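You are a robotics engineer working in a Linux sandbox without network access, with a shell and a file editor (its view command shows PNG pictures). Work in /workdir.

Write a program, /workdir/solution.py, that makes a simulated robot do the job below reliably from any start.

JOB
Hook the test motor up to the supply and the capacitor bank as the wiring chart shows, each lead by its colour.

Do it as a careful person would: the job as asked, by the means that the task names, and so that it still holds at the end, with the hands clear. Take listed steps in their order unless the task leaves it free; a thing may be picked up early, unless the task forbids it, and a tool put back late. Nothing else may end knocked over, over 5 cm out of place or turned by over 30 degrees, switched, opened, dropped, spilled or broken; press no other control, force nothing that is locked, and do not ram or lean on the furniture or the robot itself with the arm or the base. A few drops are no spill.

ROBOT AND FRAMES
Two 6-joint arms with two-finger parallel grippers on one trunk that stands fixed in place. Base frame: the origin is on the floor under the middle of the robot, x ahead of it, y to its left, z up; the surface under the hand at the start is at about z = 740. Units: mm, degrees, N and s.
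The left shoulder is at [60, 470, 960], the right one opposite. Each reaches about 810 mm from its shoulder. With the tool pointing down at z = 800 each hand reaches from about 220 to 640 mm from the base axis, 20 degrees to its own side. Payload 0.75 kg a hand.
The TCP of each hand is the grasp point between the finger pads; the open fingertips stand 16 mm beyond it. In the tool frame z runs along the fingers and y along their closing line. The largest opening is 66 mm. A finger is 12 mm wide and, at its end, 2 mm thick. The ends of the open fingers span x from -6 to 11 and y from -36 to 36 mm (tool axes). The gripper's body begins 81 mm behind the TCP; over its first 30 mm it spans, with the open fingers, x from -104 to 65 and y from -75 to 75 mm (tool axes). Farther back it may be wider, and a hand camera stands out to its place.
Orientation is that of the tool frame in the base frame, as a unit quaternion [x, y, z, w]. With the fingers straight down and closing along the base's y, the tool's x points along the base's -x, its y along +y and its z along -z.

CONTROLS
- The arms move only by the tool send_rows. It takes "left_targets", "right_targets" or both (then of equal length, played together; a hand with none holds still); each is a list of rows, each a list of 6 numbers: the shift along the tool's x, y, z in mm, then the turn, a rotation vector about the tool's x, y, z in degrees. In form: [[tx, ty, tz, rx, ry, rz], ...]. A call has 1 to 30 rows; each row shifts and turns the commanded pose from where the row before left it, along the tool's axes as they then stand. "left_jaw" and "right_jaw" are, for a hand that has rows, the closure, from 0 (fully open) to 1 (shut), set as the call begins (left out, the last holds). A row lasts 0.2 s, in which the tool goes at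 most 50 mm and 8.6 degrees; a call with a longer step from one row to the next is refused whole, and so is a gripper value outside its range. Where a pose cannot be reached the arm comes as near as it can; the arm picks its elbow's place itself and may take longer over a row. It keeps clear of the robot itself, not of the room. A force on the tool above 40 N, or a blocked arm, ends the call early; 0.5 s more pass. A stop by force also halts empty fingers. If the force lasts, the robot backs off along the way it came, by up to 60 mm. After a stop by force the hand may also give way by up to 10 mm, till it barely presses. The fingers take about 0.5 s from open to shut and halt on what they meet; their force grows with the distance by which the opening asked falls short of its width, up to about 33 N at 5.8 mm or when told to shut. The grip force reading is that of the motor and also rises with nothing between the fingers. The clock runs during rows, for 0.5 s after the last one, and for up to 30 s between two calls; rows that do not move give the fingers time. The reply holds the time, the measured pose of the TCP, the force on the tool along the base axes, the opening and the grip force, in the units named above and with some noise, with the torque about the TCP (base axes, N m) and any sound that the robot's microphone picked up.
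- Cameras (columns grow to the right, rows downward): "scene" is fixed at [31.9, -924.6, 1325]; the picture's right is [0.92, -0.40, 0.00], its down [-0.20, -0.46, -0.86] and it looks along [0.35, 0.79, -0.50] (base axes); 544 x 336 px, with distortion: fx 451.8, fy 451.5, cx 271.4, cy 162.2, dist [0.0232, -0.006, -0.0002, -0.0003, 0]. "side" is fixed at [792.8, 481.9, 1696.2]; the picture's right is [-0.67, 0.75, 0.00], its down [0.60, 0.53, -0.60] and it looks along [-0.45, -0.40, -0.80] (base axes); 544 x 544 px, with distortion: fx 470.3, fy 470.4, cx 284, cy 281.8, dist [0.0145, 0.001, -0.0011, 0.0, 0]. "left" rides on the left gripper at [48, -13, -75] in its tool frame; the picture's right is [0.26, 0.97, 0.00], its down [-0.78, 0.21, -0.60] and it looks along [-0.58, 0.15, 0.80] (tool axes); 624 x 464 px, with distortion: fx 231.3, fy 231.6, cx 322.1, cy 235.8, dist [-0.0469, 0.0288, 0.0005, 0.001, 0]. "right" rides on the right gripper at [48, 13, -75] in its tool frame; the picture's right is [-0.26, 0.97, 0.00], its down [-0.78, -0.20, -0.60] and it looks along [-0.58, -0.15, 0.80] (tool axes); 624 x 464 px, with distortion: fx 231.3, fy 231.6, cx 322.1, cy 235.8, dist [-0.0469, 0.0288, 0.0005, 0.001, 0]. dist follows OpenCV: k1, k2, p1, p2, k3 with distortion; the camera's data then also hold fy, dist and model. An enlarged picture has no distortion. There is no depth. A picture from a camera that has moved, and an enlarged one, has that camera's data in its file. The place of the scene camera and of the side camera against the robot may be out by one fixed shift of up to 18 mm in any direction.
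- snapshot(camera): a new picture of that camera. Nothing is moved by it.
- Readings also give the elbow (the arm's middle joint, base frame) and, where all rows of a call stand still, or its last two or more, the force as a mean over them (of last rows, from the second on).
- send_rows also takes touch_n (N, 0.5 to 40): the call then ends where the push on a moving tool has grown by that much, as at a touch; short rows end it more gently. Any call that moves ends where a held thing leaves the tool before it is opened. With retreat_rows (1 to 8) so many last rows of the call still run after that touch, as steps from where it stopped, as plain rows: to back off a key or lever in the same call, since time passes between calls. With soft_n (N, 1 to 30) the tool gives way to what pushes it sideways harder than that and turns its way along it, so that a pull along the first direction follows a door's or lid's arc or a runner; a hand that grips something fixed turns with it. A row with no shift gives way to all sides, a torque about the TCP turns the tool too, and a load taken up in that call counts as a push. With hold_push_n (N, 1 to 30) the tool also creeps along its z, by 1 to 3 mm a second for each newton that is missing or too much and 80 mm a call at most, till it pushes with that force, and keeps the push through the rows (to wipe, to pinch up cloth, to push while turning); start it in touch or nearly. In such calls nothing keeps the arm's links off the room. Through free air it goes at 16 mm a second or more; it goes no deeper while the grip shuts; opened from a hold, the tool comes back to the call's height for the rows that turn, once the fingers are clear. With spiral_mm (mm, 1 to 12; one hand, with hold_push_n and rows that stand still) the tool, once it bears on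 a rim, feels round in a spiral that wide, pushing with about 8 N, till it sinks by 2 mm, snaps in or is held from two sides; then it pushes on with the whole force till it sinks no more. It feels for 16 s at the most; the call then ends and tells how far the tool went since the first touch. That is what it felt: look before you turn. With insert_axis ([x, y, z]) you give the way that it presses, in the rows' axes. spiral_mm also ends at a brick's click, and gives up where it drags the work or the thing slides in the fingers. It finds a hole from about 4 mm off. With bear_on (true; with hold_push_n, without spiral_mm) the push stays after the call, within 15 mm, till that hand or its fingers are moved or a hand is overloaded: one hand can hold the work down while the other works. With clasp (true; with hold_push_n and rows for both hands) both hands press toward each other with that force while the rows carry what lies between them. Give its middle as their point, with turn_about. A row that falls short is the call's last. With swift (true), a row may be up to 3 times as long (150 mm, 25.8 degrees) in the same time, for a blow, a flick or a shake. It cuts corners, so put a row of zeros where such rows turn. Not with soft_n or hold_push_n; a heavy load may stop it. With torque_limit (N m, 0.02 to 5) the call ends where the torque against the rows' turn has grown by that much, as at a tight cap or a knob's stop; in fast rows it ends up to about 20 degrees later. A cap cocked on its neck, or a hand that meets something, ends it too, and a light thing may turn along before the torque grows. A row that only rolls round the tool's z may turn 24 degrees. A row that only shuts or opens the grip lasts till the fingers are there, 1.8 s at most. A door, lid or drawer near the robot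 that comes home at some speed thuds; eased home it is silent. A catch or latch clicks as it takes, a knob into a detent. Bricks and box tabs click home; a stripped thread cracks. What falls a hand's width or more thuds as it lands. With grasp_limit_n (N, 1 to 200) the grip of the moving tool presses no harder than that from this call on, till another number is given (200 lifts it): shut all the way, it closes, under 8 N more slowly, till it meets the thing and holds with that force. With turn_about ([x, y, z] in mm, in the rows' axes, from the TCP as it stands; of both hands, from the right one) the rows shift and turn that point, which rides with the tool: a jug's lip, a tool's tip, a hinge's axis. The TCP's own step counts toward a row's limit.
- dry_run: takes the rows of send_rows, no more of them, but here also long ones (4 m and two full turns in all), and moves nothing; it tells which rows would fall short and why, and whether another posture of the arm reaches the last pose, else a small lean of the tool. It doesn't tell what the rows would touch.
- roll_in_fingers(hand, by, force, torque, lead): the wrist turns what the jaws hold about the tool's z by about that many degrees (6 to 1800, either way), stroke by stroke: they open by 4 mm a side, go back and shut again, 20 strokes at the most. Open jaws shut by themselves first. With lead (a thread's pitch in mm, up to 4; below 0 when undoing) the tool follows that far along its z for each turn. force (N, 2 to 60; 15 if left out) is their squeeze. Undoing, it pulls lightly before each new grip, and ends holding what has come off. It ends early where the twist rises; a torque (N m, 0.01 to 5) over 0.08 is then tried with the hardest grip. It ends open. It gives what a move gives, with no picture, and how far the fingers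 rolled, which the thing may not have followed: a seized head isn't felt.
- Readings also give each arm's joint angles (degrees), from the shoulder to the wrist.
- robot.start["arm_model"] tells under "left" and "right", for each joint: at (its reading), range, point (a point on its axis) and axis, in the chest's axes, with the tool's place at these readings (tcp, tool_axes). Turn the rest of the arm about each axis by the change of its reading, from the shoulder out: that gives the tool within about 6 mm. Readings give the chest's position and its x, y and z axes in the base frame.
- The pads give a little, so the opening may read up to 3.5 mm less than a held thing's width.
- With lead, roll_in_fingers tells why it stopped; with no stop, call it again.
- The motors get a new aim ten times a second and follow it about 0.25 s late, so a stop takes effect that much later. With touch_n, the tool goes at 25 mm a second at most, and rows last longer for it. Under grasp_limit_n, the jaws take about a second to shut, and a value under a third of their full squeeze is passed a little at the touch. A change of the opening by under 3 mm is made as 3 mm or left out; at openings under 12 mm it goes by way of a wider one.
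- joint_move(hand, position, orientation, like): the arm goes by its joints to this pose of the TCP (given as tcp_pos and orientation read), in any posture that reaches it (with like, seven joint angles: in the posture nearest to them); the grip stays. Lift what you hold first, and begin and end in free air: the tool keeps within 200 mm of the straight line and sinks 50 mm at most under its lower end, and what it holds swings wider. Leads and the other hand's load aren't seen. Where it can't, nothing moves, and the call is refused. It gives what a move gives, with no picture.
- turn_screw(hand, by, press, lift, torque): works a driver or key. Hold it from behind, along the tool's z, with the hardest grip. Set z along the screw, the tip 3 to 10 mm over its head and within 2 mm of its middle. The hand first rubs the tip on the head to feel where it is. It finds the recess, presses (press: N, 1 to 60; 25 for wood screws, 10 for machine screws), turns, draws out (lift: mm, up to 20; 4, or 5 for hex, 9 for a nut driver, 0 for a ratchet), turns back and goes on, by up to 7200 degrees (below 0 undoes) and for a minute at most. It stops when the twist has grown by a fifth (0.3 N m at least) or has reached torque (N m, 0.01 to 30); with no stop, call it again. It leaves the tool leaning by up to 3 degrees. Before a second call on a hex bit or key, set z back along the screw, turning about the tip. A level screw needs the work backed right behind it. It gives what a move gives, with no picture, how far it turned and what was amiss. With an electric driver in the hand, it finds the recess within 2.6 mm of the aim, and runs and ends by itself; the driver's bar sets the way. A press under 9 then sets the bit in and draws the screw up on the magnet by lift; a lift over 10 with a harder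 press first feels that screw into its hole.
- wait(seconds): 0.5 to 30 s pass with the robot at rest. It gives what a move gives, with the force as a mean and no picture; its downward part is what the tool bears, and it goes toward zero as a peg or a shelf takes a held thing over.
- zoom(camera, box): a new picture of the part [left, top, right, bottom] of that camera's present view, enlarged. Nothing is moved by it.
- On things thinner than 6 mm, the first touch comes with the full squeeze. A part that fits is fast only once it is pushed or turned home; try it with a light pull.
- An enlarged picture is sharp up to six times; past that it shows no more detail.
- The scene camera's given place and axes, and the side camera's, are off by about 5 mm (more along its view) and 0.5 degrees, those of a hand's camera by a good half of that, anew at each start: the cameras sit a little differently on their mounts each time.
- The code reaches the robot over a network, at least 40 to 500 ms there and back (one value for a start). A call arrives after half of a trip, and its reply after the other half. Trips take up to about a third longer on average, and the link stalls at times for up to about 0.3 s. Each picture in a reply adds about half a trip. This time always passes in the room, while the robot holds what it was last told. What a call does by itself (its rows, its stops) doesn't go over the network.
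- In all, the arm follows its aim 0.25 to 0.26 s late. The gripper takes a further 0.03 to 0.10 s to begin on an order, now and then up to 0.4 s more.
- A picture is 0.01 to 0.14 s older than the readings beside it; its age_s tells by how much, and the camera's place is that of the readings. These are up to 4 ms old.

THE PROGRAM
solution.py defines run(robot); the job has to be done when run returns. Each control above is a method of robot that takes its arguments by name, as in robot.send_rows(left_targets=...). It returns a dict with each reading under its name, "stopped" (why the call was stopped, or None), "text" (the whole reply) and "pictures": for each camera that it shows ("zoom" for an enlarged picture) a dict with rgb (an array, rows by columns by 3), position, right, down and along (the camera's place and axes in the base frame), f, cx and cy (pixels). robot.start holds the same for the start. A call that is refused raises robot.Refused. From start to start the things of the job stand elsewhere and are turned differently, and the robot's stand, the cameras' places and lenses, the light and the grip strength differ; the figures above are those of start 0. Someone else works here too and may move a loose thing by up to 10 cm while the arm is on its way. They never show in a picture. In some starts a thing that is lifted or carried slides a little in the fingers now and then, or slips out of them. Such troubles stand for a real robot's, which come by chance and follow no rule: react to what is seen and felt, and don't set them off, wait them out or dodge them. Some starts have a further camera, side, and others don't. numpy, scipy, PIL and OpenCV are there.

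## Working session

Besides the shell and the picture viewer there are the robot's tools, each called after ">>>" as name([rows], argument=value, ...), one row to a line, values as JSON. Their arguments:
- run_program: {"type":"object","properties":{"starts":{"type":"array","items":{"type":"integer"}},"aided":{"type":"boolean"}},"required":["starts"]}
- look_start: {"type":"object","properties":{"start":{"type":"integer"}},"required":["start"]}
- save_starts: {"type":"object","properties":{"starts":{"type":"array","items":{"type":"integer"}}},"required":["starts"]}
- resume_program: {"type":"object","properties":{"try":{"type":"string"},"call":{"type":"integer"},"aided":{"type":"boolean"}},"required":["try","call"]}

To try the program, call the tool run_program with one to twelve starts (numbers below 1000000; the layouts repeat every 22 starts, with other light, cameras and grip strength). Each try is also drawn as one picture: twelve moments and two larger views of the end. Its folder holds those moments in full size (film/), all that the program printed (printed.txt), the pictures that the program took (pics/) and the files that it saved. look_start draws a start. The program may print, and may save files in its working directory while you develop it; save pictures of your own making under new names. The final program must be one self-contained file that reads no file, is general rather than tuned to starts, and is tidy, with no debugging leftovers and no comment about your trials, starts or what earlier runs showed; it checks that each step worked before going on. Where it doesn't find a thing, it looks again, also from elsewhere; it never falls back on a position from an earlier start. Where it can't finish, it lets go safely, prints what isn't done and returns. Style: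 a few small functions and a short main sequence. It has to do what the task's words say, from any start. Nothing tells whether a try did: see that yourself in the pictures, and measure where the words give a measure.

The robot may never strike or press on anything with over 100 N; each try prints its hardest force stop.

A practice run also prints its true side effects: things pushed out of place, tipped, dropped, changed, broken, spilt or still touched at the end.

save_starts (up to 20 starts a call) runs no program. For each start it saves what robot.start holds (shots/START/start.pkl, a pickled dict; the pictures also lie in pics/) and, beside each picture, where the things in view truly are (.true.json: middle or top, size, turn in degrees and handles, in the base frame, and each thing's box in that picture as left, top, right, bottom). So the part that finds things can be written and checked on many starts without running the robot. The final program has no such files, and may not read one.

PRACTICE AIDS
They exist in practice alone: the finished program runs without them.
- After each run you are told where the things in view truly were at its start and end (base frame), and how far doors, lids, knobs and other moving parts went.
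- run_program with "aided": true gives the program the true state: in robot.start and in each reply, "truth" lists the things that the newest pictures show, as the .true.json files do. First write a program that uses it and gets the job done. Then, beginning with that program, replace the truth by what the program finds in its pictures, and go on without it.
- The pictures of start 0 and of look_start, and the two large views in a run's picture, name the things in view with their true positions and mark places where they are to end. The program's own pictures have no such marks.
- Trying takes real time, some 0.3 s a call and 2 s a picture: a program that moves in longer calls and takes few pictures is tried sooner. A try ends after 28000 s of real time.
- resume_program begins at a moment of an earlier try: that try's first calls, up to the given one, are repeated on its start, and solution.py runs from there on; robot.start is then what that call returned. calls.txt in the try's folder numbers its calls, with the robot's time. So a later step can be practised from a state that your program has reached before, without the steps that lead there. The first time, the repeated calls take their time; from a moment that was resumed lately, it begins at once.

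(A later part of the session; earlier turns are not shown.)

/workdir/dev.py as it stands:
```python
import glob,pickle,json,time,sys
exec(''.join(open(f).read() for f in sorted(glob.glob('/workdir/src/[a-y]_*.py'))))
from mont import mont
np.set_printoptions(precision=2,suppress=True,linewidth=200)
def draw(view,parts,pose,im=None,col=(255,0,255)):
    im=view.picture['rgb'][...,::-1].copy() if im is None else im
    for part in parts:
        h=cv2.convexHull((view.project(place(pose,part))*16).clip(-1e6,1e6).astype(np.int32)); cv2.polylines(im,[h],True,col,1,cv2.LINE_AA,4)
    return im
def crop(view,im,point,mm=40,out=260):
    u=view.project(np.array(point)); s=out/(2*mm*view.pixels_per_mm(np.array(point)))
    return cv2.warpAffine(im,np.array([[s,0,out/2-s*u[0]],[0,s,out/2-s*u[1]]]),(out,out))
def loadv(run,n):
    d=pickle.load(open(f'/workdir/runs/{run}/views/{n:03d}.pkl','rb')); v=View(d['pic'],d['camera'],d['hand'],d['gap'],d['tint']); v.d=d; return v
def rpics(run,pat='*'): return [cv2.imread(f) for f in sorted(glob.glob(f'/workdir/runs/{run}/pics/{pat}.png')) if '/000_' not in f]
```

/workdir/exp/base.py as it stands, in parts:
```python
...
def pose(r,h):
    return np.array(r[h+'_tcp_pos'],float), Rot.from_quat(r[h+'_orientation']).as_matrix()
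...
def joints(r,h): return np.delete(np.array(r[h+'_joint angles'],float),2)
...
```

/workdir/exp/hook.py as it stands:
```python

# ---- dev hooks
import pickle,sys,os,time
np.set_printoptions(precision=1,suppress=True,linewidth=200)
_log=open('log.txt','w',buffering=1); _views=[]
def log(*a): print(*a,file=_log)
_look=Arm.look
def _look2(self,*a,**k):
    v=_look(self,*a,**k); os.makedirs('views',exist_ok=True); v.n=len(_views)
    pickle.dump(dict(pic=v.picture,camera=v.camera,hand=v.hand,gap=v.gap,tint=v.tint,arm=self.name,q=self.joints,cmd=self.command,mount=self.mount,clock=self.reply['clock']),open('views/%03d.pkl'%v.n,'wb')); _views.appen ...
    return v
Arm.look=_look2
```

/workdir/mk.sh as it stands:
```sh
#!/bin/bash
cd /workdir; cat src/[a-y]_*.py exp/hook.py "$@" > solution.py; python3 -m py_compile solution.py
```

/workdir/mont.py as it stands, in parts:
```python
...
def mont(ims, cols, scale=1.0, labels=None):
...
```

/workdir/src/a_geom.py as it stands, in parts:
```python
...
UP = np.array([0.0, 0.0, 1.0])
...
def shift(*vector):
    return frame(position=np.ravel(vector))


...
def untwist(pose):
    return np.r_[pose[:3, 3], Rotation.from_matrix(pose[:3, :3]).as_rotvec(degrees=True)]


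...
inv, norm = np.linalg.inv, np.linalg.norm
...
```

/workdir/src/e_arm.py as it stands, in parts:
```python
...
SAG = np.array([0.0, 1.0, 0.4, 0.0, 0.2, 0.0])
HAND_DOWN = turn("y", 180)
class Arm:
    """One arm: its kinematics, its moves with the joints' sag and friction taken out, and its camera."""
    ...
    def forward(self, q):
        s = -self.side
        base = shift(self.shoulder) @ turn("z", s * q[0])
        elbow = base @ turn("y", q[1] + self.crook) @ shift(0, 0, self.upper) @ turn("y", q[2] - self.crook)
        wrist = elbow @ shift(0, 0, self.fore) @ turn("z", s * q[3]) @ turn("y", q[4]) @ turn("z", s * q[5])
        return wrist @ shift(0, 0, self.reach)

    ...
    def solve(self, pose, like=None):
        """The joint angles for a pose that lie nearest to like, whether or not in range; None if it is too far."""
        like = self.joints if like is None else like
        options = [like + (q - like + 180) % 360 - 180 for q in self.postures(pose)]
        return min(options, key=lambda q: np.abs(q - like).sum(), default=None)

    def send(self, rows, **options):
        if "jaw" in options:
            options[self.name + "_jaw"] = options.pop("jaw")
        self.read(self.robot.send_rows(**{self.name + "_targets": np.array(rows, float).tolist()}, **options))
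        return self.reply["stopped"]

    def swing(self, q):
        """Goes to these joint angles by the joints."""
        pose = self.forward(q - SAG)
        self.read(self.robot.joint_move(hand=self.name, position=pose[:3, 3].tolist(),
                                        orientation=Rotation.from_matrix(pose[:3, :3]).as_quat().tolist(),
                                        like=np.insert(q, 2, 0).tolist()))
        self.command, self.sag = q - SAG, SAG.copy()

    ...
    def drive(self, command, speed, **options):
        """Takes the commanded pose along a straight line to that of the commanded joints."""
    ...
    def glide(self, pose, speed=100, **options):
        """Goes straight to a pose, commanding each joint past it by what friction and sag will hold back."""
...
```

```bash
cd /workdir; cat runs/007_start0/log.txt; ls runs/007_start0/pics runs/007_start0/film; cat runs/007_start0/calls.txt | cut -c1-200 | tail -50; cat mont.py
```

```text
11.219535622838801 305.8748273395508 300.0037499765628 199.82006906214403 [-0.3  0.1 -0.7  0.1 -0.2 -0.1]
2.5673773818921815 [ 19.9   7.  143.8  37.   -6.6 148.9]
[408.  370.4 751.3 122.2 -12.9 123.5] [1.  0.6 0.8]
settle 0.6210377994385315 [ 19.3   8.9 144.4  34.7 -10.  153.2]
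[407.8 369.9 751.3 120.7 -10.2 121.4] [1.  0.2 0.8]
settle 0.3941338814066694 [ 18.6  18.3 144.1  14.5 -17.8 172.6]
[406.3 366.1 752.2 120.3 -11.6 122.2] [1.  0.6 0.8]
5 [1.5 1.  4.6] [-1.1  1.6  4.2] [-0.1  0.1  0.5  0.3  0.1 -0.3]
2 [-0.7  0.1  1.4] [ 1.3 -1.   3.9] [-0.2  0.2 -0.1  0.1  0.1 -0.4]
0 [ 0.  -0.7 -0.2] [-2.   1.2  3.9] [-0.1  0.2  0.5  0.2  0.2 -0.4]
gap 11.9 33.3
gap 11.9
[-2.1 -2.2 -2.1  0.3 -0.7 -0.8] [0.8 0.5 0.4]
[[ -0.6   0.3   0.8 335. ]
 [  0.2   1.   -0.2 127.3]
 [ -0.8   0.   -0.6 802.9]
 [  0.    0.    0.    1. ]]
[ 19.4  -1.1 142.7 128.2  -6.   58.3] [ 68.4  12.2 125.9  92.1 -40.4 -55.6]
[ 19.7 -10.7 137.9 115.1   0.4  71.1]
[ 35.9  -3.1 133.9 107.4 -13.2  28.9] [ 36.5  -2.5 135.4 115.8 -15.6  22.1] [402.8 275.9 909.5] 11.9
[ 52.2   4.6 129.9  99.8 -26.8 -13.4] [ 52.8   5.6 131.4 105.8 -27.4 -16.2] [370.1 208.1 887.2] 11.9
[ 68.4  12.2 125.9  92.1 -40.4 -55.6] [ 69.   13.4 126.3  98.5 -40.  -58.3] [324.4 137.2 880. ] 11.9
settle 0.6569251203521324 [ 68.3  12.1 126.   92.1 -40.2 -55.5]
[362.  -37.2 791.3   0.2   3.3   3.4] [0.9 1.  0.8 0.  0.  0.  1.  0.  0.  0.  0.  0.  0.  0.  0.  0.  0.  0. ]
settle 1.287313048075366 [ 66.6  17.8 124.8  91.6 -39.1 -50.9]
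[362.2 -38.  790.5   0.7   1.8   3.5] [0.9 1.  0.9 0.  0.  0.  0.9 1.  0.  0.  0.  0.  0.  0.  0.  0.  0.  0. ]
settle 0.7997355363186921 [ 67.6  21.9 125.   86.5 -40.9 -44.5]
[362.1 -39.5 791.8   0.5  -1.4   3.2] [0.8 0.9 0.9 0.6 0.5 0.7 0.9 1.  0.  0.  0.  0.  0.  0.  0.  0.  0.  0. ]
settle 0.366667021044543 [ 68.7  23.1 125.4  82.8 -44.1 -40.3]
[361.7 -40.2 793.5   0.3  -1.6   3.1] [0.8 0.9 0.9 0.6 0.5 0.7 1.  1.  0.  0.  0.  0.  0.  0.  0.  0.  0.  0. ]
5 [ 0.2  0.6 -5.7] [ 0.1 -0.2  0.1] [ 0.5 -1.1  2.1] [ 1.   1.8  0.6  6.   1.7 -2.6] 
2 [-0.3 -0.5 -1.5] [-0.2  0.1  0.1] [-1.8  3.6  2. ] [ 1.4  1.8  1.3  6.   1.3 -2.7] 
0 [-0.3  0.6 -0.5] [ 0.3 -0.2  0.1] [ 0.7 -1.8  3. ] [ 1.4  1.8  1.   5.3  1.9 -2. ] 
-2 [-1.8 -0.4  1.1] [-0.   0.   0.1] [-2.   4.1  3.9] [ 1.1  1.6  1.5  5.4  1.9 -2.4] 
-4 [-1.8 -0.4  2.3] [-0.  -0.2  0.1] [-3.7  6.4  6.2] [ 1.2  1.6  1.5  5.4  1.7 -2.3] 
-6 [-2.  -0.4  3.2] [-0.1 -0.4  0.1] [-6.6  7.  10.4] [ 1.2  1.4  1.5  5.4  1.6 -2.4] 
-9 [-1.6 -0.7  6. ] [-0.1 -0.4  0.1] [-6.9  8.3 11. ] [ 1.3  1.5  1.5  5.4  1.5 -2.4] 
-12 [-1.9 -0.9  6. ] [-0.1 -1.  -0. ] [-10.3  12.2  17.9] [ 1.5  1.2  1.5  5.6  0.9 -2.4] 
-15 [-2.4 -1.1  6.2] [-0.  -1.3 -0.1] [-12.3  14.3  22.6] [ 1.6  0.9  1.6  5.7  0.7 -2.6] 
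-20 [-3.1 -1.4  6.3] [ 0.  -1.7 -0.1] [-15.6  18.7  27.7] [ 1.6  0.3  1.7  5.8  0.4 -3. ] 
-25 [-3.4 -1.4  6. ] [-0.1 -2.3 -0.2] [-4.8  2.4  5.3] [ 1.9 -0.3  1.8  6.4 -0.1 -3.7] 
-30 [-3.4 -1.5  6.1] [ 0.1 -2.5 -0.3] [-8.2  6.7 12. ] [ 1.9 -1.2  2.   6.9 -0.1 -4.4] 
runs/007_start0/film:
00_0s.png
01_7s.png
02_19s.png
03_25s.png
04_35s.png
05_44s.png
06_55s.png
07_61s.png
08_67s.png
09_73s.png
10_84s.png
11_87s.png

runs/007_start0/pics:
000_left.json
000_left.png
000_right.json
000_right.png
000_scene.json
000_scene.png
000_side.json
000_side.png
009_zoom.json
009_zoom.png
012_zoom.json
012_zoom.png
015_zoom.json
015_zoom.png
021_zoom.json
021_zoom.png
023_zoom.json
023_zoom.png
026_zoom.json
026_zoom.png
027_left.json
027_left.png
028_zoom.json
028_zoom.png
033_zoom.json
033_zoom.png
036_zoom.json
036_zoom.png
038_zoom.json
038_zoom.png
043_left.json
043_left.png
044_zoom.json
044_zoom.png
050_left.json
050_left.png
051_zoom.json
051_zoom.png
055_left.json
055_left.png
056_zoom.json
056_zoom.png
059_left.json
059_left.png
060_zoom.json
060_zoom.png
061_zoom.json
061_zoom.png
062_zoom.json
062_zoom.png
067_zoom.json
067_zoom.png
072_zoom.json
072_zoom.png
076_zoom.json
076_zoom.png
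081_zoom.json
081_zoom.png
082_zoom.json
082_zoom.png
086_zoom.json
086_zoom.png
088_left.json
088_left.png
089_zoom.json
089_zoom.png
27 39.3 s send_rows
28 39.5 s zoom
29 43.5 s send_rows
30 43.7 s zoom
31 47.7 s send_rows
32 47.9 s zoom
33 49.2 s send_rows
34 50.3 s send_rows
35 51.4 s send_rows
36 51.6 s snapshot
37 52.4 s zoom
38 54.0 s send_rows
39 55.1 s send_rows
40 56.2 s send_rows
41 57.3 s send_rows
42 57.5 s snapshot
43 58.3 s zoom
44 59.7 s send_rows
45 61.0 s send_rows
46 61.2 s snapshot
47 62.0 s zoom
48 63.3 s send_rows
49 64.4 s send_rows
50 64.6 s snapshot
51 65.4 s zoom
52 65.7 s zoom
53 66.0 s zoom
54 67.2 s send_rows
55 68.3 s send_rows
56 69.6 s send_rows
57 69.8 s zoom
58 71.0 s send_rows
59 72.1 s send_rows
60 73.2 s send_rows
61 73.4 s zoom
62 74.6 s send_rows
63 75.8 s send_rows
64 76.9 s send_rows
65 77.1 s zoom
66 78.3 s send_rows
67 79.4 s send_rows
68 80.5 s send_rows
69 80.6 s zoom
70 81.0 s zoom
71 82.8 s send_rows
72 84.3 s send_rows
73 84.5 s zoom
74 86.3 s send_rows
75 86.5 s snapshot
76 86.8 s zoom
import cv2, numpy as np, sys
def mont(ims, cols, scale=1.0, labels=None):
    ims=[cv2.resize(i,None,fx=scale,fy=scale,interpolation=cv2.INTER_AREA if scale<1 else cv2.INTER_CUBIC) if scale!=1 else i.copy() for i in ims]
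    h=max(i.shape[0] for i in ims); w=max(i.shape[1] for i in ims)
    rows=(len(ims)+cols-1)//cols
    o=np.zeros((rows*h,cols*w,3),np.uint8)
    for k,i in enumerate(ims):
        if i.ndim==2: i=cv2.cvtColor(i,cv2.COLOR_GRAY2BGR)
        if labels: cv2.putText(i,str(labels[k]),(3,16),0,0.55,(0,255,255),2)
        o[k//cols*h:k//cols*h+i.shape[0],k%cols*w:k%cols*w+i.shape[1]]=i
    return o
```

View /workdir/runs/007_start0/film.png

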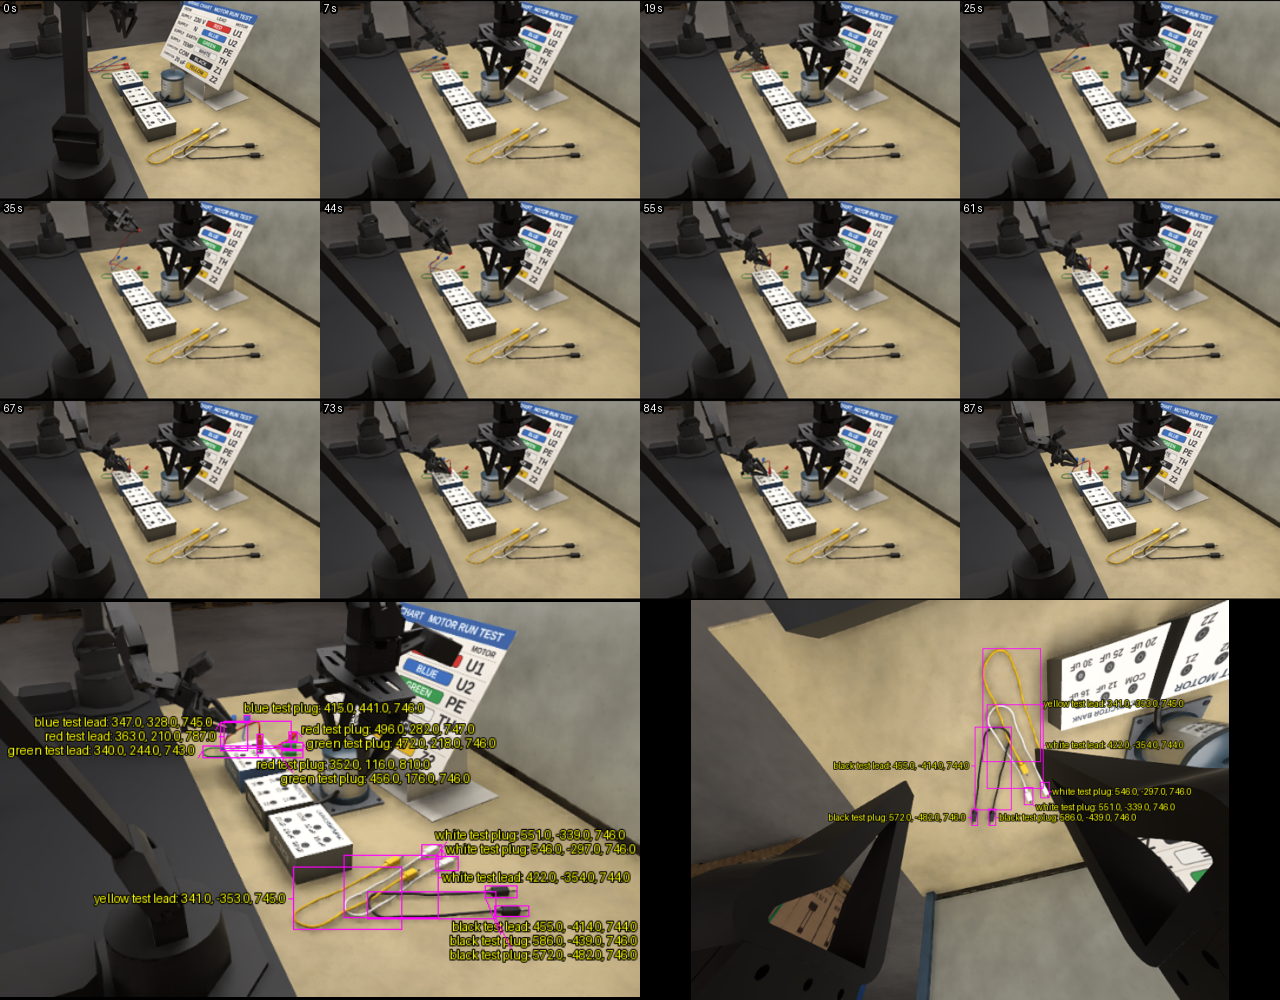

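```bash
cd /workdir; python3 -c "
import cv2
from mont import mont
ims=[cv2.imread(f'runs/007_start0/pics/{n}.png') for n in ['061_zoom','062_zoom','082_zoom','076_zoom','081_zoom','088_left']]
ims=[cv2.resize(i,(520,int(520*i.shape[0]/i.shape[1]))) for i in ims]
cv2.imwrite('v/a.png',mont(ims,3))"
```

```text
(no output)
```

View /workdir/v/a.png

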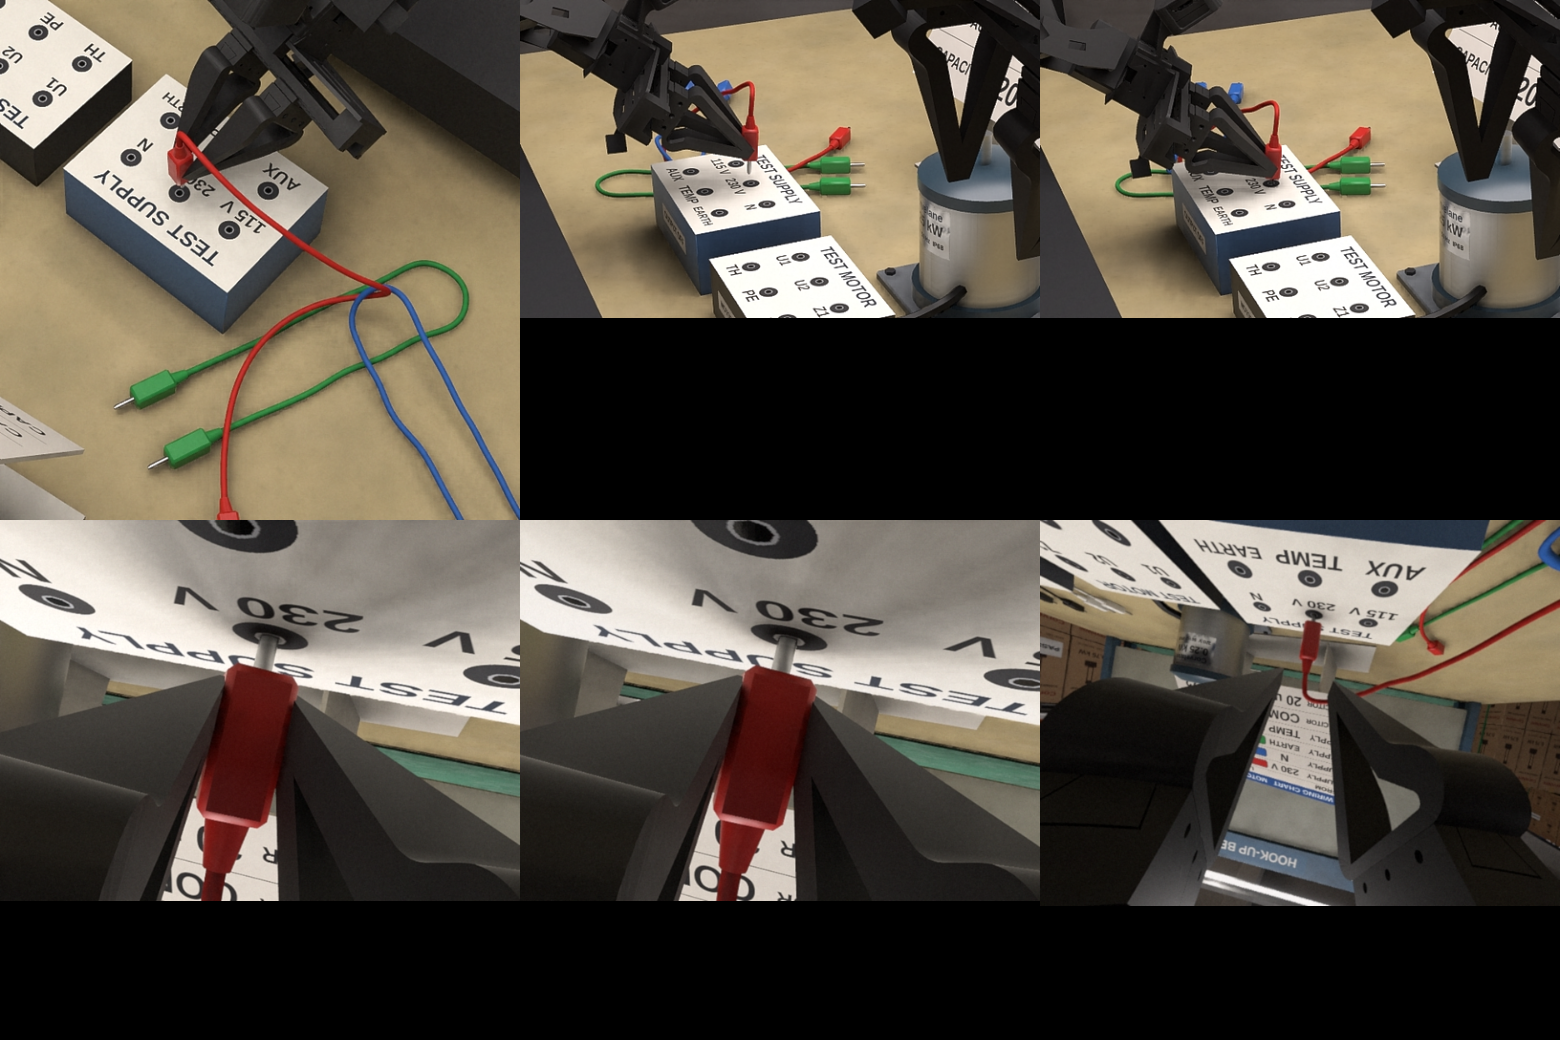

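```bash
cd /workdir; cat > exp/e2.py <<'E'
def run(robot):
    log(robot.start.keys())
    first=pickle.load(open('/workdir/shots/0/start.pkl','rb')); now=robot.start; first.update({k:v for k,v in now.items() if k!='pictures' and k!='arm_model'})
    class P:
        start=first
        def __getattr__(s,k): return getattr(robot,k)
    a=Arm(P(),'left'); a.send(np.zeros((2,6))); log(a.reply['text'])
    p0=a.pose.copy()
    ax=(a.pose[:3,:3].T@-UP).tolist(); log(ax)
    def rep(): log(a.reply['text']); log('moved',a.pose[:3,3]-p0[:3,3],untwist(inv(p0)@a.pose)[3:]); robot.zoom(camera='left',box=[250,130,400,240])
    for F in (15,25,30):
        try: a.send(np.zeros((5,6)),hold_push_n=F,insert_axis=ax,spiral_mm=2)
        except robot.Refused as e: log('refused',e)
        rep()
    robot.zoom(camera='scene',box=[170,70,290,170])
E
./mk.sh exp/e2.py
```

```text
(no output)
```

>>> resume_program(try="007_start0", call=56)

```text
start 0: the program ran to its end; ended at 123 s after 8 calls; force stops 0; side effects: mt red lead a is still touched; picture: runs/008_start0/film.png
truly, at the start (base frame, mm): red test lead middle [278.0, 359.0, 745.0]; red test plug middle [412.0, 359.0, 747.0], turned -103.0 degrees; red test plug middle [404.0, 315.0, 746.0], turned -98.0 degrees; blue test lead middle [292.0, 400.0, 744.0]; blue test plug middle [382.0, 487.0, 746.0], turned -65.0 degrees; blue test plug middle [423.0, 453.0, 746.0], turned -62.0 degrees; green test lead middle [340.0, 244.0, 743.0]; green test plug middle [472.0, 218.0, 746.0], turned -111.0 degrees; green test plug middle [456.0, 176.0, 746.0], turned -111.0 degrees; white test lead middle [422.0, -354.0, 744.0]; white test plug middle [546.0, -297.0, 746.0], turned -74.0 degrees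; white test plug middle [551.0, -339.0, 746.0], turned -80.0 degrees; black test lead middle [455.0, -414.0, 744.0]; black test plug middle [586.0, -439.0, 746.0], turned -110.0 degrees; black test plug middle [572.0, -482.0, 746.0], turned -111.0 degrees; yellow test lead middle [341.0, -353.0, 745.0]
truly, at the end (base frame, mm): red test lead middle [364.0, 209.0, 786.0]; red test plug middle [352.0, 115.0, 807.0], turned 73.0 degrees; red test plug middle [496.0, 281.0, 747.0], turned -131.0 degrees; blue test lead middle [347.0, 328.0, 745.0]; blue test plug middle [381.0, 457.0, 746.0], turned -22.0 degrees; blue test plug middle [415.0, 441.0, 746.0], turned -24.0 degrees; green test lead middle [340.0, 244.0, 743.0]; green test plug middle [472.0, 218.0, 746.0], turned -111.0 degrees; green test plug middle [456.0, 176.0, 746.0], turned -111.0 degrees; white test lead middle [422.0, -354.0, 744.0]; white test plug middle [546.0, -297.0, 746.0], turned -74.0 degrees; white test plug middle [551.0, -339.0, 746.0], turned -80.0 degrees; black test lead middle [455.0, -414.0, 744.0]; black test plug middle [586.0, -439.0, 746.0], turned -110.0 degrees; black test plug middle [572.0, -482.0, 746.0], turned -111.0 degrees; yellow test lead middle [341.0, -353.0, 745.0]
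```

```bash
cd /workdir; cat runs/008_start0/log.txt | cut -c1-900; python3 -c "
import dev,cv2
ims=dev.rpics('008_start0'); ims=[cv2.resize(i,(390,int(390*i.shape[0]/i.shape[1]))) for i in ims]
cv2.imwrite('v/a.png',dev.mont(ims[-4:],4))"
```

```text
dict_keys(['stopped', 'text', 'clock', 'left_tcp_pos', 'left_orientation', 'left_wrist_force', 'left_ft_torque', 'left_finger_gap', 'left_gripper_force', 'left_joint angles', 'left_elbow', 'right_tcp_pos', 'right_orientation', 'right_wrist_force', 'right_ft_torque', 'right_finger_gap', 'right_gripper_force', 'right_joint angles', 'right_elbow', "left joints allow a turn about the tool's z of", 'chest position', 'chest axes', 'pictures', 'arm_model'])
clock: 70.7
left_tcp_pos: [340.8, 129.7, 834.8]
left_orientation: [0.101, 0.877, -0.047, 0.467]
left_wrist_force: [0.0, -2.1, 3.4]
left_mean force: [0.56, -1.32, 2.62]
left_ft_torque: [-0.05, 0.15, -0.02]
left_finger_gap: 11.9
left_gripper_force: 33.4
left_joint angles: [68.7, 24.7, 0.0, 125.8, 79.8, -44.5, -36.7]
left_elbow: [125.2, 303.0, 1208.0]
right_tcp_pos: [296.5, -450.5, 1055.2]
right_orientation: [0.003, 1.0, 0.01, 0.018]
right_wrist_force: [-0.9, 0.0, -0.2]
right_mean force: [0.48, 0.11, 0.25]
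right_ft_torque: [0.01, 0.01, 0.01]
right_finger_gap: 66.0
right_gripper_force: 0.0
right_joint angles: [3.8, -24.5, 0.0, 115.0, 1.1, 87.4, 4.2]
right_elbow: [-10.0, -474.9, 1258.1]
left joints allow a turn about the tool's z of: [130.0, -210.0]
chest position: [-0.1, -0.1, 960.0]
chest axes: [[1.0, 0.0, 0.0], [0.0, 1.0, 0.0], [0.0, 0.0, 1.0]]
[0.8289203583733149, -0.011900426958828703, 0.5592400372938732]
clock: 88.2
left_tcp_pos: [341.2, 128.0, 826.8]
left_orientation: [0.11, 0.871, -0.047, 0.476]
left_wrist_force: [-3.0, 0.2, 9.4]
left_mean force: [-1.99, 0.54, 10.31]
left_ft_torque: [-0.02, -0.27, -0.01]
left_finger_gap: 11.9
left_gripper_force: 33.1
left_joint angles: [68.9, 26.7, 0.0, 125.8, 76.7, -45.7, -34.0]
left_elbow: [128.1, 294.9, 1200.7]
right_tcp_pos: [296.4, -450.5, 1055.3]
right_orientation: [0.003, 1.0, 0.01, 0.018]
right_wrist_force: [0.6, 0.5, -0.3]
right_mean force: [0.29, 0.08, -0.04]
right_ft_torque: [0.0, -0.01, 0.02]
right_finger_gap: 66.0
right_gripper_force: 0.0
right_joint angles: [3.8, -24.5, 0.0, 115.0, 1.1, 87.4, 4.2]
right_elbow: [-10.0, -474.9, 1258.1]
left joints allow a turn about the tool's z of: [140.0, -210.0]
the left tool went since the first touch: [-0.6, -0.5, -5.9]
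chest position: [-0.2, -0.2, 960.0]
chest axes: [[1.0, 0.0, 0.0002], [0.0, 1.0, 0.0001], [-0.0002, -0.0001, 1.0]]
moved [ 0.4 -1.7 -8. ] [ 0.4 -1.2  1. ]
clock: 105.5
left_tcp_pos: [341.1, 128.0, 826.4]
left_orientation: [0.11, 0.871, -0.05, 0.477]
left_wrist_force: [-3.8, 3.4, 13.7]
left_mean force: [-2.92, 1.21, 10.57]
left_ft_torque: [-0.02, -0.11, -0.05]
left_finger_gap: 11.9
left_gripper_force: 33.0
left_joint angles: [68.9, 26.8, 0.0, 125.9, 76.1, -45.8, -33.3]
left_elbow: [127.8, 293.9, 1201.1]
right_tcp_pos: [296.4, -450.5, 1055.4]
right_orientation: [0.003, 1.0, 0.01, 0.018]
right_wrist_force: [-0.2, 0.7, -0.1]
right_mean force: [0.2, 0.13, -0.04]
right_ft_torque: [-0.04, 0.0, 0.0]
right_finger_gap: 66.0
right_gripper_force: 0.0
right_joint angles: [3.8, -24.5, 0.0, 115.0, 1.1, 87.4, 4.1]
right_elbow: [-10.0, -474.9, 1258.1]
left joints allow a turn about the tool's z of: [140.0, -200.0]
the left tool went since the first touch: [-0.1, 0.1, -0.4]
chest position: [-0.3, -0.1, 960.0]
chest axes: [[1.0, 0.0, 0.0003], [0.0, 1.0, 0.0], [-0.0003, 0.0, 1.0]]
moved [ 0.3 -1.7 -8.4] [ 0.7 -1.3  0.9]
clock: 122.7
left_tcp_pos: [341.1, 128.0, 826.0]
left_orientation: [0.111, 0.87, -0.05, 0.477]
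left_wrist_force: [-8.1, 3.8, 15.2]
left_mean force: [-2.59, 0.29, 10.62]
left_ft_torque: [0.11, -0.05, 0.12]
left_finger_gap: 11.9
left_gripper_force: 33.5
left_joint angles: [68.9, 26.8, 0.0, 126.0, 75.8, -45.8, -33.1]
left_elbow: [127.8, 293.9, 1201.1]
right_tcp_pos: [296.4, -450.5, 1055.5]
right_orientation: [0.003, 1.0, 0.01, 0.018]
right_wrist_force: [-0.6, -0.1, -0.2]
right_mean force: [0.12, 0.07, -0.04]
right_ft_torque: [-0.02, -0.01, 0.0]
right_finger_gap: 66.0
right_gripper_force: 0.1
right_joint angles: [3.8, -24.5, 0.0, 115.0, 1.1, 87.4, 4.1]
right_elbow: [-10.0, -474.9, 1258.1]
left joints allow a turn about the tool's z of: [140.0, -210.0]
the left tool went since the first touch: [-0.1, 0.0, -0.4]
chest position: [-0.4, 0.0, 960.0]
chest axes: [[1.0, 0.0, 0.0004], [0.0, 1.0, -0.0001], [-0.0004, 0.0001, 1.0]]
moved [ 0.3 -1.7 -8.8] [ 0.8 -1.4  1. ]
```

View /workdir/v/a.png

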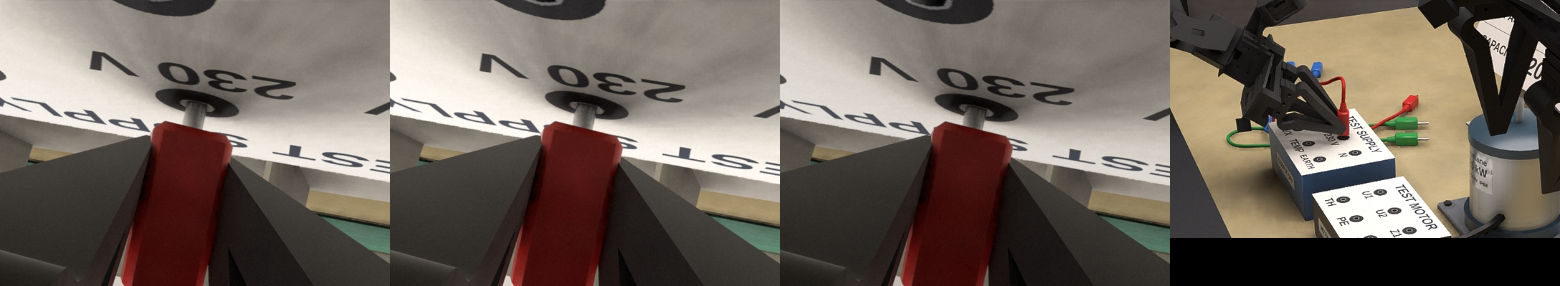

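```bash
cd /workdir; cat >> exp/hook.py <<'E'
def resumed(robot,start):
    first=pickle.load(open('/workdir/shots/%d/start.pkl'%start,'rb')); now=robot.start
    class P:
        def __getattr__(s,k): return getattr(robot,k)
    p=P(); p.start=first; return p
E
cat > exp/e3.py <<'E'
def run(robot):
    a=Arm(robot,'left'); R=Arm(robot,'right'); R.glide(shift(300,-450,1050)@HAND_DOWN,200)
    rnd=np.random.default_rng(0); D=[]
    for q in ([40,0,120,80,-45,-30],[20,10,140,20,-30,150],[60,15,95,10,70,50]):
        q=np.array(q,float); a.swing(q)
        for k in range(22):
            a.drive(q-SAG+rnd.normal(size=6)*(0.6 if k%2 else 1.5),100); a.send(np.zeros((4,6)))
            D.append(dict(q=a.joints.copy(),cmd=a.command.copy(),pose=a.pose,f=a.force,fm=a.reply['left_mean force'],t=a.reply['left_ft_torque']))
    pickle.dump(D,open('D.pkl','wb'))
E
./mk.sh exp/e3.py
```

```text
(no output)
```

>>> run_program(starts=[0])

```text
start 0: the program ran to its end; ended at 193 s after 136 calls; force stops 0; side effects: none; picture: runs/009_start0/film.png
truly, at the start (base frame, mm): red test lead middle [278.0, 359.0, 745.0]; red test plug middle [412.0, 359.0, 747.0], turned -103.0 degrees; red test plug middle [404.0, 315.0, 746.0], turned -98.0 degrees; blue test lead middle [292.0, 400.0, 744.0]; blue test plug middle [382.0, 487.0, 746.0], turned -65.0 degrees; blue test plug middle [423.0, 453.0, 746.0], turned -62.0 degrees; green test lead middle [340.0, 244.0, 743.0]; green test plug middle [472.0, 218.0, 746.0], turned -111.0 degrees; green test plug middle [456.0, 176.0, 746.0], turned -111.0 degrees; white test lead middle [422.0, -354.0, 744.0]; white test plug middle [546.0, -297.0, 746.0], turned -74.0 degrees; white test plug middle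 [551.0, -339.0, 746.0], turned -80.0 degrees; black test lead middle [455.0, -414.0, 744.0]; black test plug middle [586.0, -439.0, 746.0], turned -110.0 degrees; black test plug middle [572.0, -482.0, 746.0], turned -111.0 degrees; yellow test lead middle [341.0, -353.0, 745.0]
truly, at the end (base frame, mm): red test lead middle [278.0, 359.0, 745.0]; red test plug middle [412.0, 359.0, 747.0], turned -103.0 degrees; red test plug middle [404.0, 315.0, 746.0], turned -98.0 degrees; blue test lead middle [292.0, 400.0, 744.0]; blue test plug middle [382.0, 487.0, 746.0], turned -65.0 degrees; blue test plug middle [423.0, 453.0, 746.0], turned -62.0 degrees; green test lead middle [340.0, 244.0, 743.0]; green test plug middle [472.0, 218.0, 746.0], turned -111.0 degrees; green test plug middle [456.0, 176.0, 746.0], turned -111.0 degrees; white test lead middle [422.0, -354.0, 744.0]; white test plug middle [546.0, -297.0, 746.0], turned -74.0 degrees; white test plug middle [551.0, -339.0, 746.0], turned -80.0 degrees; black test lead middle [455.0, -414.0, 744.0]; black test plug middle [586.0, -439.0, 746.0], turned -110.0 degrees; black test plug middle [572.0, -482.0, 746.0], turned -111.0 degrees; yellow test lead middle [341.0, -353.0, 745.0]
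```

```bash
cd /workdir; cat > t4.py <<'E'
from dev import *
class Rb: start=pickle.load(open('shots/0/start.pkl','rb'))
a=Arm(Rb,'left'); D=pickle.load(open('runs/009_start0/D.pkl','rb'))
def jac(q):
    T=a.forward(q); J=[]
    for e in np.eye(6):
        U=a.forward(q+0.01*e); J.append(np.r_[(U[:3,3]-T[:3,3])/1000,Rotation.from_matrix(U[:3,:3]@T[:3,:3].T).as_rotvec()]/np.radians(0.01))
    return np.array(J).T
for g in range(3):
    E=D[22*g:22*g+22]
    tau=np.array([jac(d['q']).T@np.r_[d['fm'],d['t']] for d in E]); lag=np.array([a.solve(d['pose'],d['q'])-d['cmd'] for d in E])
    for j in range(6):
        p=np.polyfit(lag[:,j],tau[:,j],1); print(g,j,'K Nm/rad %.1f'%(p[0]*57.3),'zero at lag %.2f'%(-p[1]/p[0]),'res %.3f'%np.std(tau[:,j]-np.polyval(p,lag[:,j])),'lag range',lag[:,j].min().round(2),lag[:,j].max().round(2),'tau',tau[:,j].min().round(2),tau[:,j].max().round(2))
E
python3 t4.py
```

```text
0 0 K Nm/rad 24.7 zero at lag -0.22 res 0.547 lag range -0.36 0.18 tau -0.8 0.85
0 1 K Nm/rad 98.5 zero at lag 0.54 res 0.306 lag range 0.04 1.44 tau -1.04 1.9
0 2 K Nm/rad 120.8 zero at lag 0.44 res 0.406 lag range 0.05 1.01 tau -0.84 1.11
0 3 K Nm/rad 18.2 zero at lag -0.07 res 0.258 lag range -0.41 0.69 tau -0.29 0.4
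0 4 K Nm/rad 59.3 zero at lag 0.06 res 0.468 lag range -0.18 0.57 tau -0.67 0.96
0 5 K Nm/rad 1.7 zero at lag -0.12 res 0.045 lag range -0.39 0.78 tau -0.07 0.09
1 0 K Nm/rad 17.4 zero at lag -0.33 res 0.157 lag range -0.45 0.34 tau -0.36 0.43
1 1 K Nm/rad 121.4 zero at lag 0.56 res 0.352 lag range 0.05 1.48 tau -1.09 2.22
1 2 K Nm/rad 106.6 zero at lag 0.31 res 0.453 lag range -0.16 0.94 tau -0.89 1.55
1 3 K Nm/rad -1.3 zero at lag 0.30 res 0.065 lag range -1.04 0.59 tau -0.11 0.12
1 4 K Nm/rad 14.3 zero at lag -0.68 res 0.362 lag range -0.4 0.67 tau -0.43 0.8
1 5 K Nm/rad -0.7 zero at lag 1.96 res 0.040 lag range -0.59 0.81 tau -0.06 0.08
2 0 K Nm/rad 25.3 zero at lag 0.01 res 0.143 lag range -0.36 0.17 tau -0.31 0.22
2 1 K Nm/rad 33.9 zero at lag 0.57 res 0.491 lag range -0.01 1.85 tau -0.88 1.37
2 2 K Nm/rad 176.9 zero at lag 0.57 res 0.667 lag range 0.07 1.21 tau -1.95 1.78
2 3 K Nm/rad 6.7 zero at lag -0.00 res 0.089 lag range -0.19 0.21 tau -0.2 0.19
2 4 K Nm/rad -43.9 zero at lag -0.34 res 0.766 lag range -0.6 0.35 tau -1.35 1.2
2 5 K Nm/rad 1.9 zero at lag -0.07 res 0.024 lag range -0.48 0.42 tau -0.06 0.05
```

```bash
cd /workdir; cat > exp/e2.py <<'E'
def run(robot):
    a=Arm(resumed(robot,0),'left'); a.send(np.zeros((2,6)))
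    p0=a.pose.copy()
    def rep(tag): 
        r=a.reply; log(tag,r['clock'],r['stopped'],'moved',a.pose[:3,3]-p0[:3,3],untwist(inv(p0)@a.pose)[3:],'F',r.get('left_mean force'),'T',r['left_ft_torque'],[l for l in r['text'].split('\n') if not l.startswith(('left','right','chest','clock'))])
    def step(d,n=1): a.send([np.r_[a.pose[:3,:3].T@np.array(d,float)/n,0,0,0]]*n+[np.zeros(6)]*3)
    rep('start')
    for k in range(16):
        F=np.array(a.reply['left_mean force'])
        d=np.r_[F[:2]*0.25,-1.5]
        if F[2]>32: d[2]=0
        step(d); rep(d)
        if k%4==3: robot.zoom(camera='left',box=[250,130,400,240])
    robot.zoom(camera='scene',box=[170,70,290,170])
E
./mk.sh exp/e2.py
```

```text
(no output)
```

>>> resume_program(try="007_start0", call=56)

```text
start 0: the program ran to its end; ended at 96 s after 22 calls; force stops 0; side effects: mt red lead a is still touched; picture: runs/010_start0/film.png
truly, at the start (base frame, mm): red test lead middle [278.0, 359.0, 745.0]; red test plug middle [412.0, 359.0, 747.0], turned -103.0 degrees; red test plug middle [404.0, 315.0, 746.0], turned -98.0 degrees; blue test lead middle [292.0, 400.0, 744.0]; blue test plug middle [382.0, 487.0, 746.0], turned -65.0 degrees; blue test plug middle [423.0, 453.0, 746.0], turned -62.0 degrees; green test lead middle [340.0, 244.0, 743.0]; green test plug middle [472.0, 218.0, 746.0], turned -111.0 degrees; green test plug middle [456.0, 176.0, 746.0], turned -111.0 degrees; white test lead middle [422.0, -354.0, 744.0]; white test plug middle [546.0, -297.0, 746.0], turned -74.0 degrees; white test plug middle [551.0, -339.0, 746.0], turned -80.0 degrees; black test lead middle [455.0, -414.0, 744.0]; black test plug middle [586.0, -439.0, 746.0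], turned -110.0 degrees; black test plug middle [572.0, -482.0, 746.0], turned -111.0 degrees; yellow test lead middle [341.0, -353.0, 745.0]
truly, at the end (base frame, mm): red test lead middle [364.0, 209.0, 786.0]; red test plug middle [352.0, 115.0, 808.0], turned 74.0 degrees; red test plug middle [496.0, 282.0, 747.0], turned -131.0 degrees; blue test lead middle [347.0, 328.0, 745.0]; blue test plug middle [381.0, 457.0, 746.0], turned -22.0 degrees; blue test plug middle [415.0, 441.0, 746.0], turned -24.0 degrees; green test lead middle [340.0, 244.0, 743.0]; green test plug middle [472.0, 218.0, 746.0], turned -111.0 degrees; green test plug middle [456.0, 176.0, 746.0], turned -111.0 degrees; white test lead middle [422.0, -354.0, 744.0]; white test plug middle [546.0, -297.0, 746.0], turned -74.0 degrees; white test plug middle [551.0, -339.0, 746.0], turned -80.0 degrees; black test lead middle [455.0, -414.0, 744.0]; black test plug middle [586.0, -439.0, 746.0], turned -110.0 degrees; black test plug middle [572.0, -482.0, 746.0], turned -111.0 degrees; yellow test lead middle [341.0, -353.0, 745.0]
```

```bash
cd /workdir; cat runs/010_start0/log.txt | cut -c1-300; python3 -c "
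import dev,cv2
ims=dev.rpics('010_start0'); ims=[cv2.resize(i,(390,int(390*i.shape[0]/i.shape[1]))) for i in ims]
cv2.imwrite('v/a.png',dev.mont(ims[-5:-1],4))"
```

```text
start 70.7 None moved [0. 0. 0.] [-0. -0. -0.] F [0.56, -1.32, 2.62] T [-0.05, 0.15, -0.02] []
[ 0.1 -0.3 -1.5] 72.2 None moved [ 0.3 -0.1 -0.4] [-0.  -0.1  0. ] F [-0.68, 1.15, 5.41] T [-0.07, 0.12, -0.07] []
[-0.2  0.3 -1.5] 73.7 None moved [ 0.4 -0.4 -0.6] [ 0.1 -0.3 -0. ] F [0.53, -0.36, 4.86] T [-0.07, 0.09, -0.01] []
[ 0.1 -0.1 -1.5] 75.2 None moved [ 1.  -1.  -1.5] [ 0.2 -0.4 -0.1] F [0.33, 0.12, 5.98] T [-0.09, 0.07, -0.01] []
[ 0.1  0.  -1.5] 76.7 None moved [ 0.9 -1.2 -3.4] [ 0.2 -0.4  0. ] F [-0.98, 1.47, 7.46] T [-0.05, 0.13, -0.07] []
[-0.2  0.4 -1.5] 78.5 None moved [ 0.7 -1.  -5.3] [ 0.2 -0.4  0. ] F [-1.01, 1.21, 6.41] T [-0.09, -0.02, 0.04] []
[-0.3  0.3 -1.5] 80.0 None moved [ 0.5 -1.4 -6. ] [ 0.2 -0.4  0. ] F [-1.5, 0.29, 6.34] T [-0.04, 0.1, 0.0] []
[-0.4  0.1 -1.5] 81.5 None moved [ 0.4 -1.5 -6.1] [ 0.2 -0.5  0. ] F [-2.46, 1.2, 9.12] T [0.03, 0.18, -0.01] []
[-0.6  0.3 -1.5] 83.0 None moved [ 0.3 -1.5 -6.1] [ 0.2 -0.7 -0. ] F [-2.18, 1.45, 9.85] T [-0.01, 0.16, 0.01] []
[-0.5  0.4 -1.5] 84.8 None moved [ 0.3 -1.6 -6.2] [ 0.2 -1.1 -0.1] F [-3.97, 3.15, 13.79] T [0.06, 0.17, -0.01] []
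[-1.   0.8 -1.5] 86.3 None moved [ 0.1 -1.6 -6.3] [ 0.1 -1.2 -0.3] F [-1.61, 1.27, 12.95] T [0.04, 0.11, -0.02] []
[-0.4  0.3 -1.5] 87.8 None moved [ 0.2 -1.4 -7. ] [ 0.3 -1.5 -0.2] F [-3.4, 2.76, 15.6] T [0.02, 0.1, -0.03] []
[-0.8  0.7 -1.5] 89.5 None moved [ 0.1 -1.4 -7.3] [ 0.4 -1.5 -0.2] F [-3.27, 2.65, 16.7] T [0.04, 0.1, -0.06] []
[-0.8  0.7 -1.5] 91.3 None moved [ 0.  -1.3 -7.5] [ 0.3 -1.8 -0.5] F [-2.11, 1.52, 16.46] T [0.02, 0.06, 0.0] []
[-0.5  0.4 -1.5] 92.8 None moved [ 0.  -1.4 -7.7] [ 0.5 -1.8 -0.7] F [-1.32, 0.28, 16.65] T [0.0, 0.04, 0.01] []
[-0.3  0.1 -1.5] 94.3 None moved [-0.1 -1.4 -8.1] [ 0.4 -1.9 -0.8] F [-1.35, 1.11, 18.03] T [0.0, 0.05, 0.01] []
[-0.3  0.3 -1.5] 95.8 None moved [-0.1 -1.4 -8.3] [ 0.6 -2.1 -0.7] F [-1.77, 2.16, 19.17] T [0.01, 0.01, 0.02] []
```

View /workdir/v/a.png

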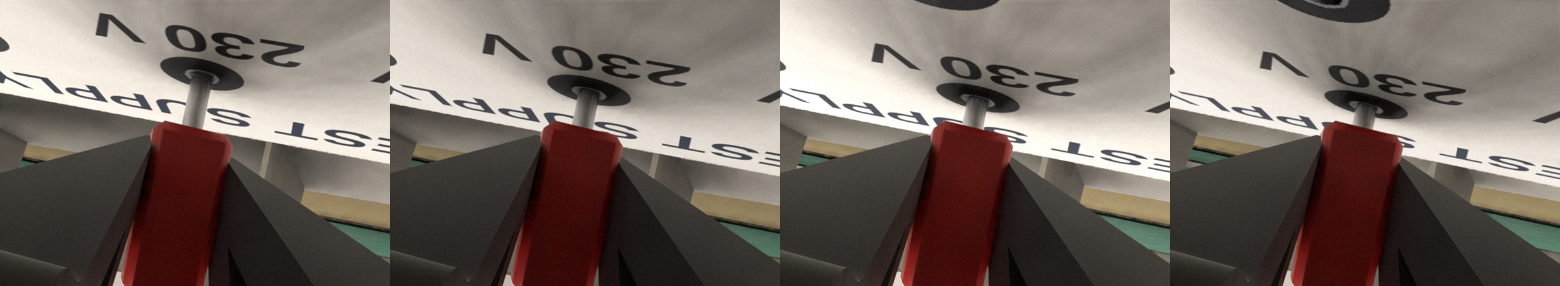

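```bash
cd /workdir; cat > exp/e2.py <<'E'
def run(robot):
    a=Arm(resumed(robot,0),'left'); a.send(np.zeros((2,6)))
    p0=a.pose.copy()
    def rep(tag): 
        r=a.reply; log(tag,r['clock'],r['stopped'],'moved',a.pose[:3,3]-p0[:3,3],untwist(inv(p0)@a.pose)[3:],'F',r.get('left_mean force'),'T',r['left_ft_torque'],[l for l in r['text'].split('\n') if not l.startswith(('left','right','chest','clock'))])
    def step(d,r): a.send([np.r_[a.pose[:3,:3].T@np.array(d,float),r]]+[np.zeros(6)]*2)
    rep('start')
    for k in range(20):
        F=np.array(a.reply['left_mean force'])
        d=np.r_[F[:2]*0.3,-2.5]
        if F[2]>32: d[2]=0
        step(d,-0.8*untwist(inv(p0)@a.pose)[3:]); rep(d)
        if k%5==4: robot.zoom(camera='left',box=[250,130,400,240])
    robot.zoom(camera='scene',box=[170,70,290,170])
E
./mk.sh exp/e2.py
```

```text
(no output)
```

>>> resume_program(try="007_start0", call=56)

```text
start 0: the program ran to its end; ended at 99 s after 26 calls; force stops 0; side effects: mt red lead a is still touched; picture: runs/011_start0/film.png
truly, at the start (base frame, mm): red test lead middle [278.0, 359.0, 745.0]; red test plug middle [412.0, 359.0, 747.0], turned -103.0 degrees; red test plug middle [404.0, 315.0, 746.0], turned -98.0 degrees; blue test lead middle [292.0, 400.0, 744.0]; blue test plug middle [382.0, 487.0, 746.0], turned -65.0 degrees; blue test plug middle [423.0, 453.0, 746.0], turned -62.0 degrees; green test lead middle [340.0, 244.0, 743.0]; green test plug middle [472.0, 218.0, 746.0], turned -111.0 degrees; green test plug middle [456.0, 176.0, 746.0], turned -111.0 degrees; white test lead middle [422.0, -354.0, 744.0]; white test plug middle [546.0, -297.0, 746.0], turned -74.0 degrees; white test plug middle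 [551.0, -339.0, 746.0], turned -80.0 degrees; black test lead middle [455.0, -414.0, 744.0]; black test plug middle [586.0, -439.0, 746.0], turned -110.0 degrees; black test plug middle [572.0, -482.0, 746.0], turned -111.0 degrees; yellow test lead middle [341.0, -353.0, 745.0]
truly, at the end (base frame, mm): red test lead middle [363.0, 210.0, 785.0]; red test plug middle [351.0, 115.0, 803.0], turned 74.0 degrees; red test plug middle [496.0, 282.0, 747.0], turned -131.0 degrees; blue test lead middle [347.0, 328.0, 745.0]; blue test plug middle [381.0, 457.0, 746.0], turned -22.0 degrees; blue test plug middle [415.0, 441.0, 746.0], turned -24.0 degrees; green test lead middle [340.0, 244.0, 743.0]; green test plug middle [472.0, 218.0, 746.0], turned -111.0 degrees; green test plug middle [456.0, 176.0, 746.0], turned -111.0 degrees; white test lead middle [422.0, -354.0, 744.0]; white test plug middle [546.0, -297.0, 746.0], turned -74.0 degrees; white test plug middle [551.0, -339.0, 746.0], turned -80.0 degrees; black test lead middle [455.0, -414.0, 744.0]; black test plug middle [586.0, -439.0, 746.0], turned -110.0 degrees; black test plug middle [572.0, -482.0, 746.0], turned -111.0 degrees; yellow test lead middle [341.0, -353.0, 745.0]
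```

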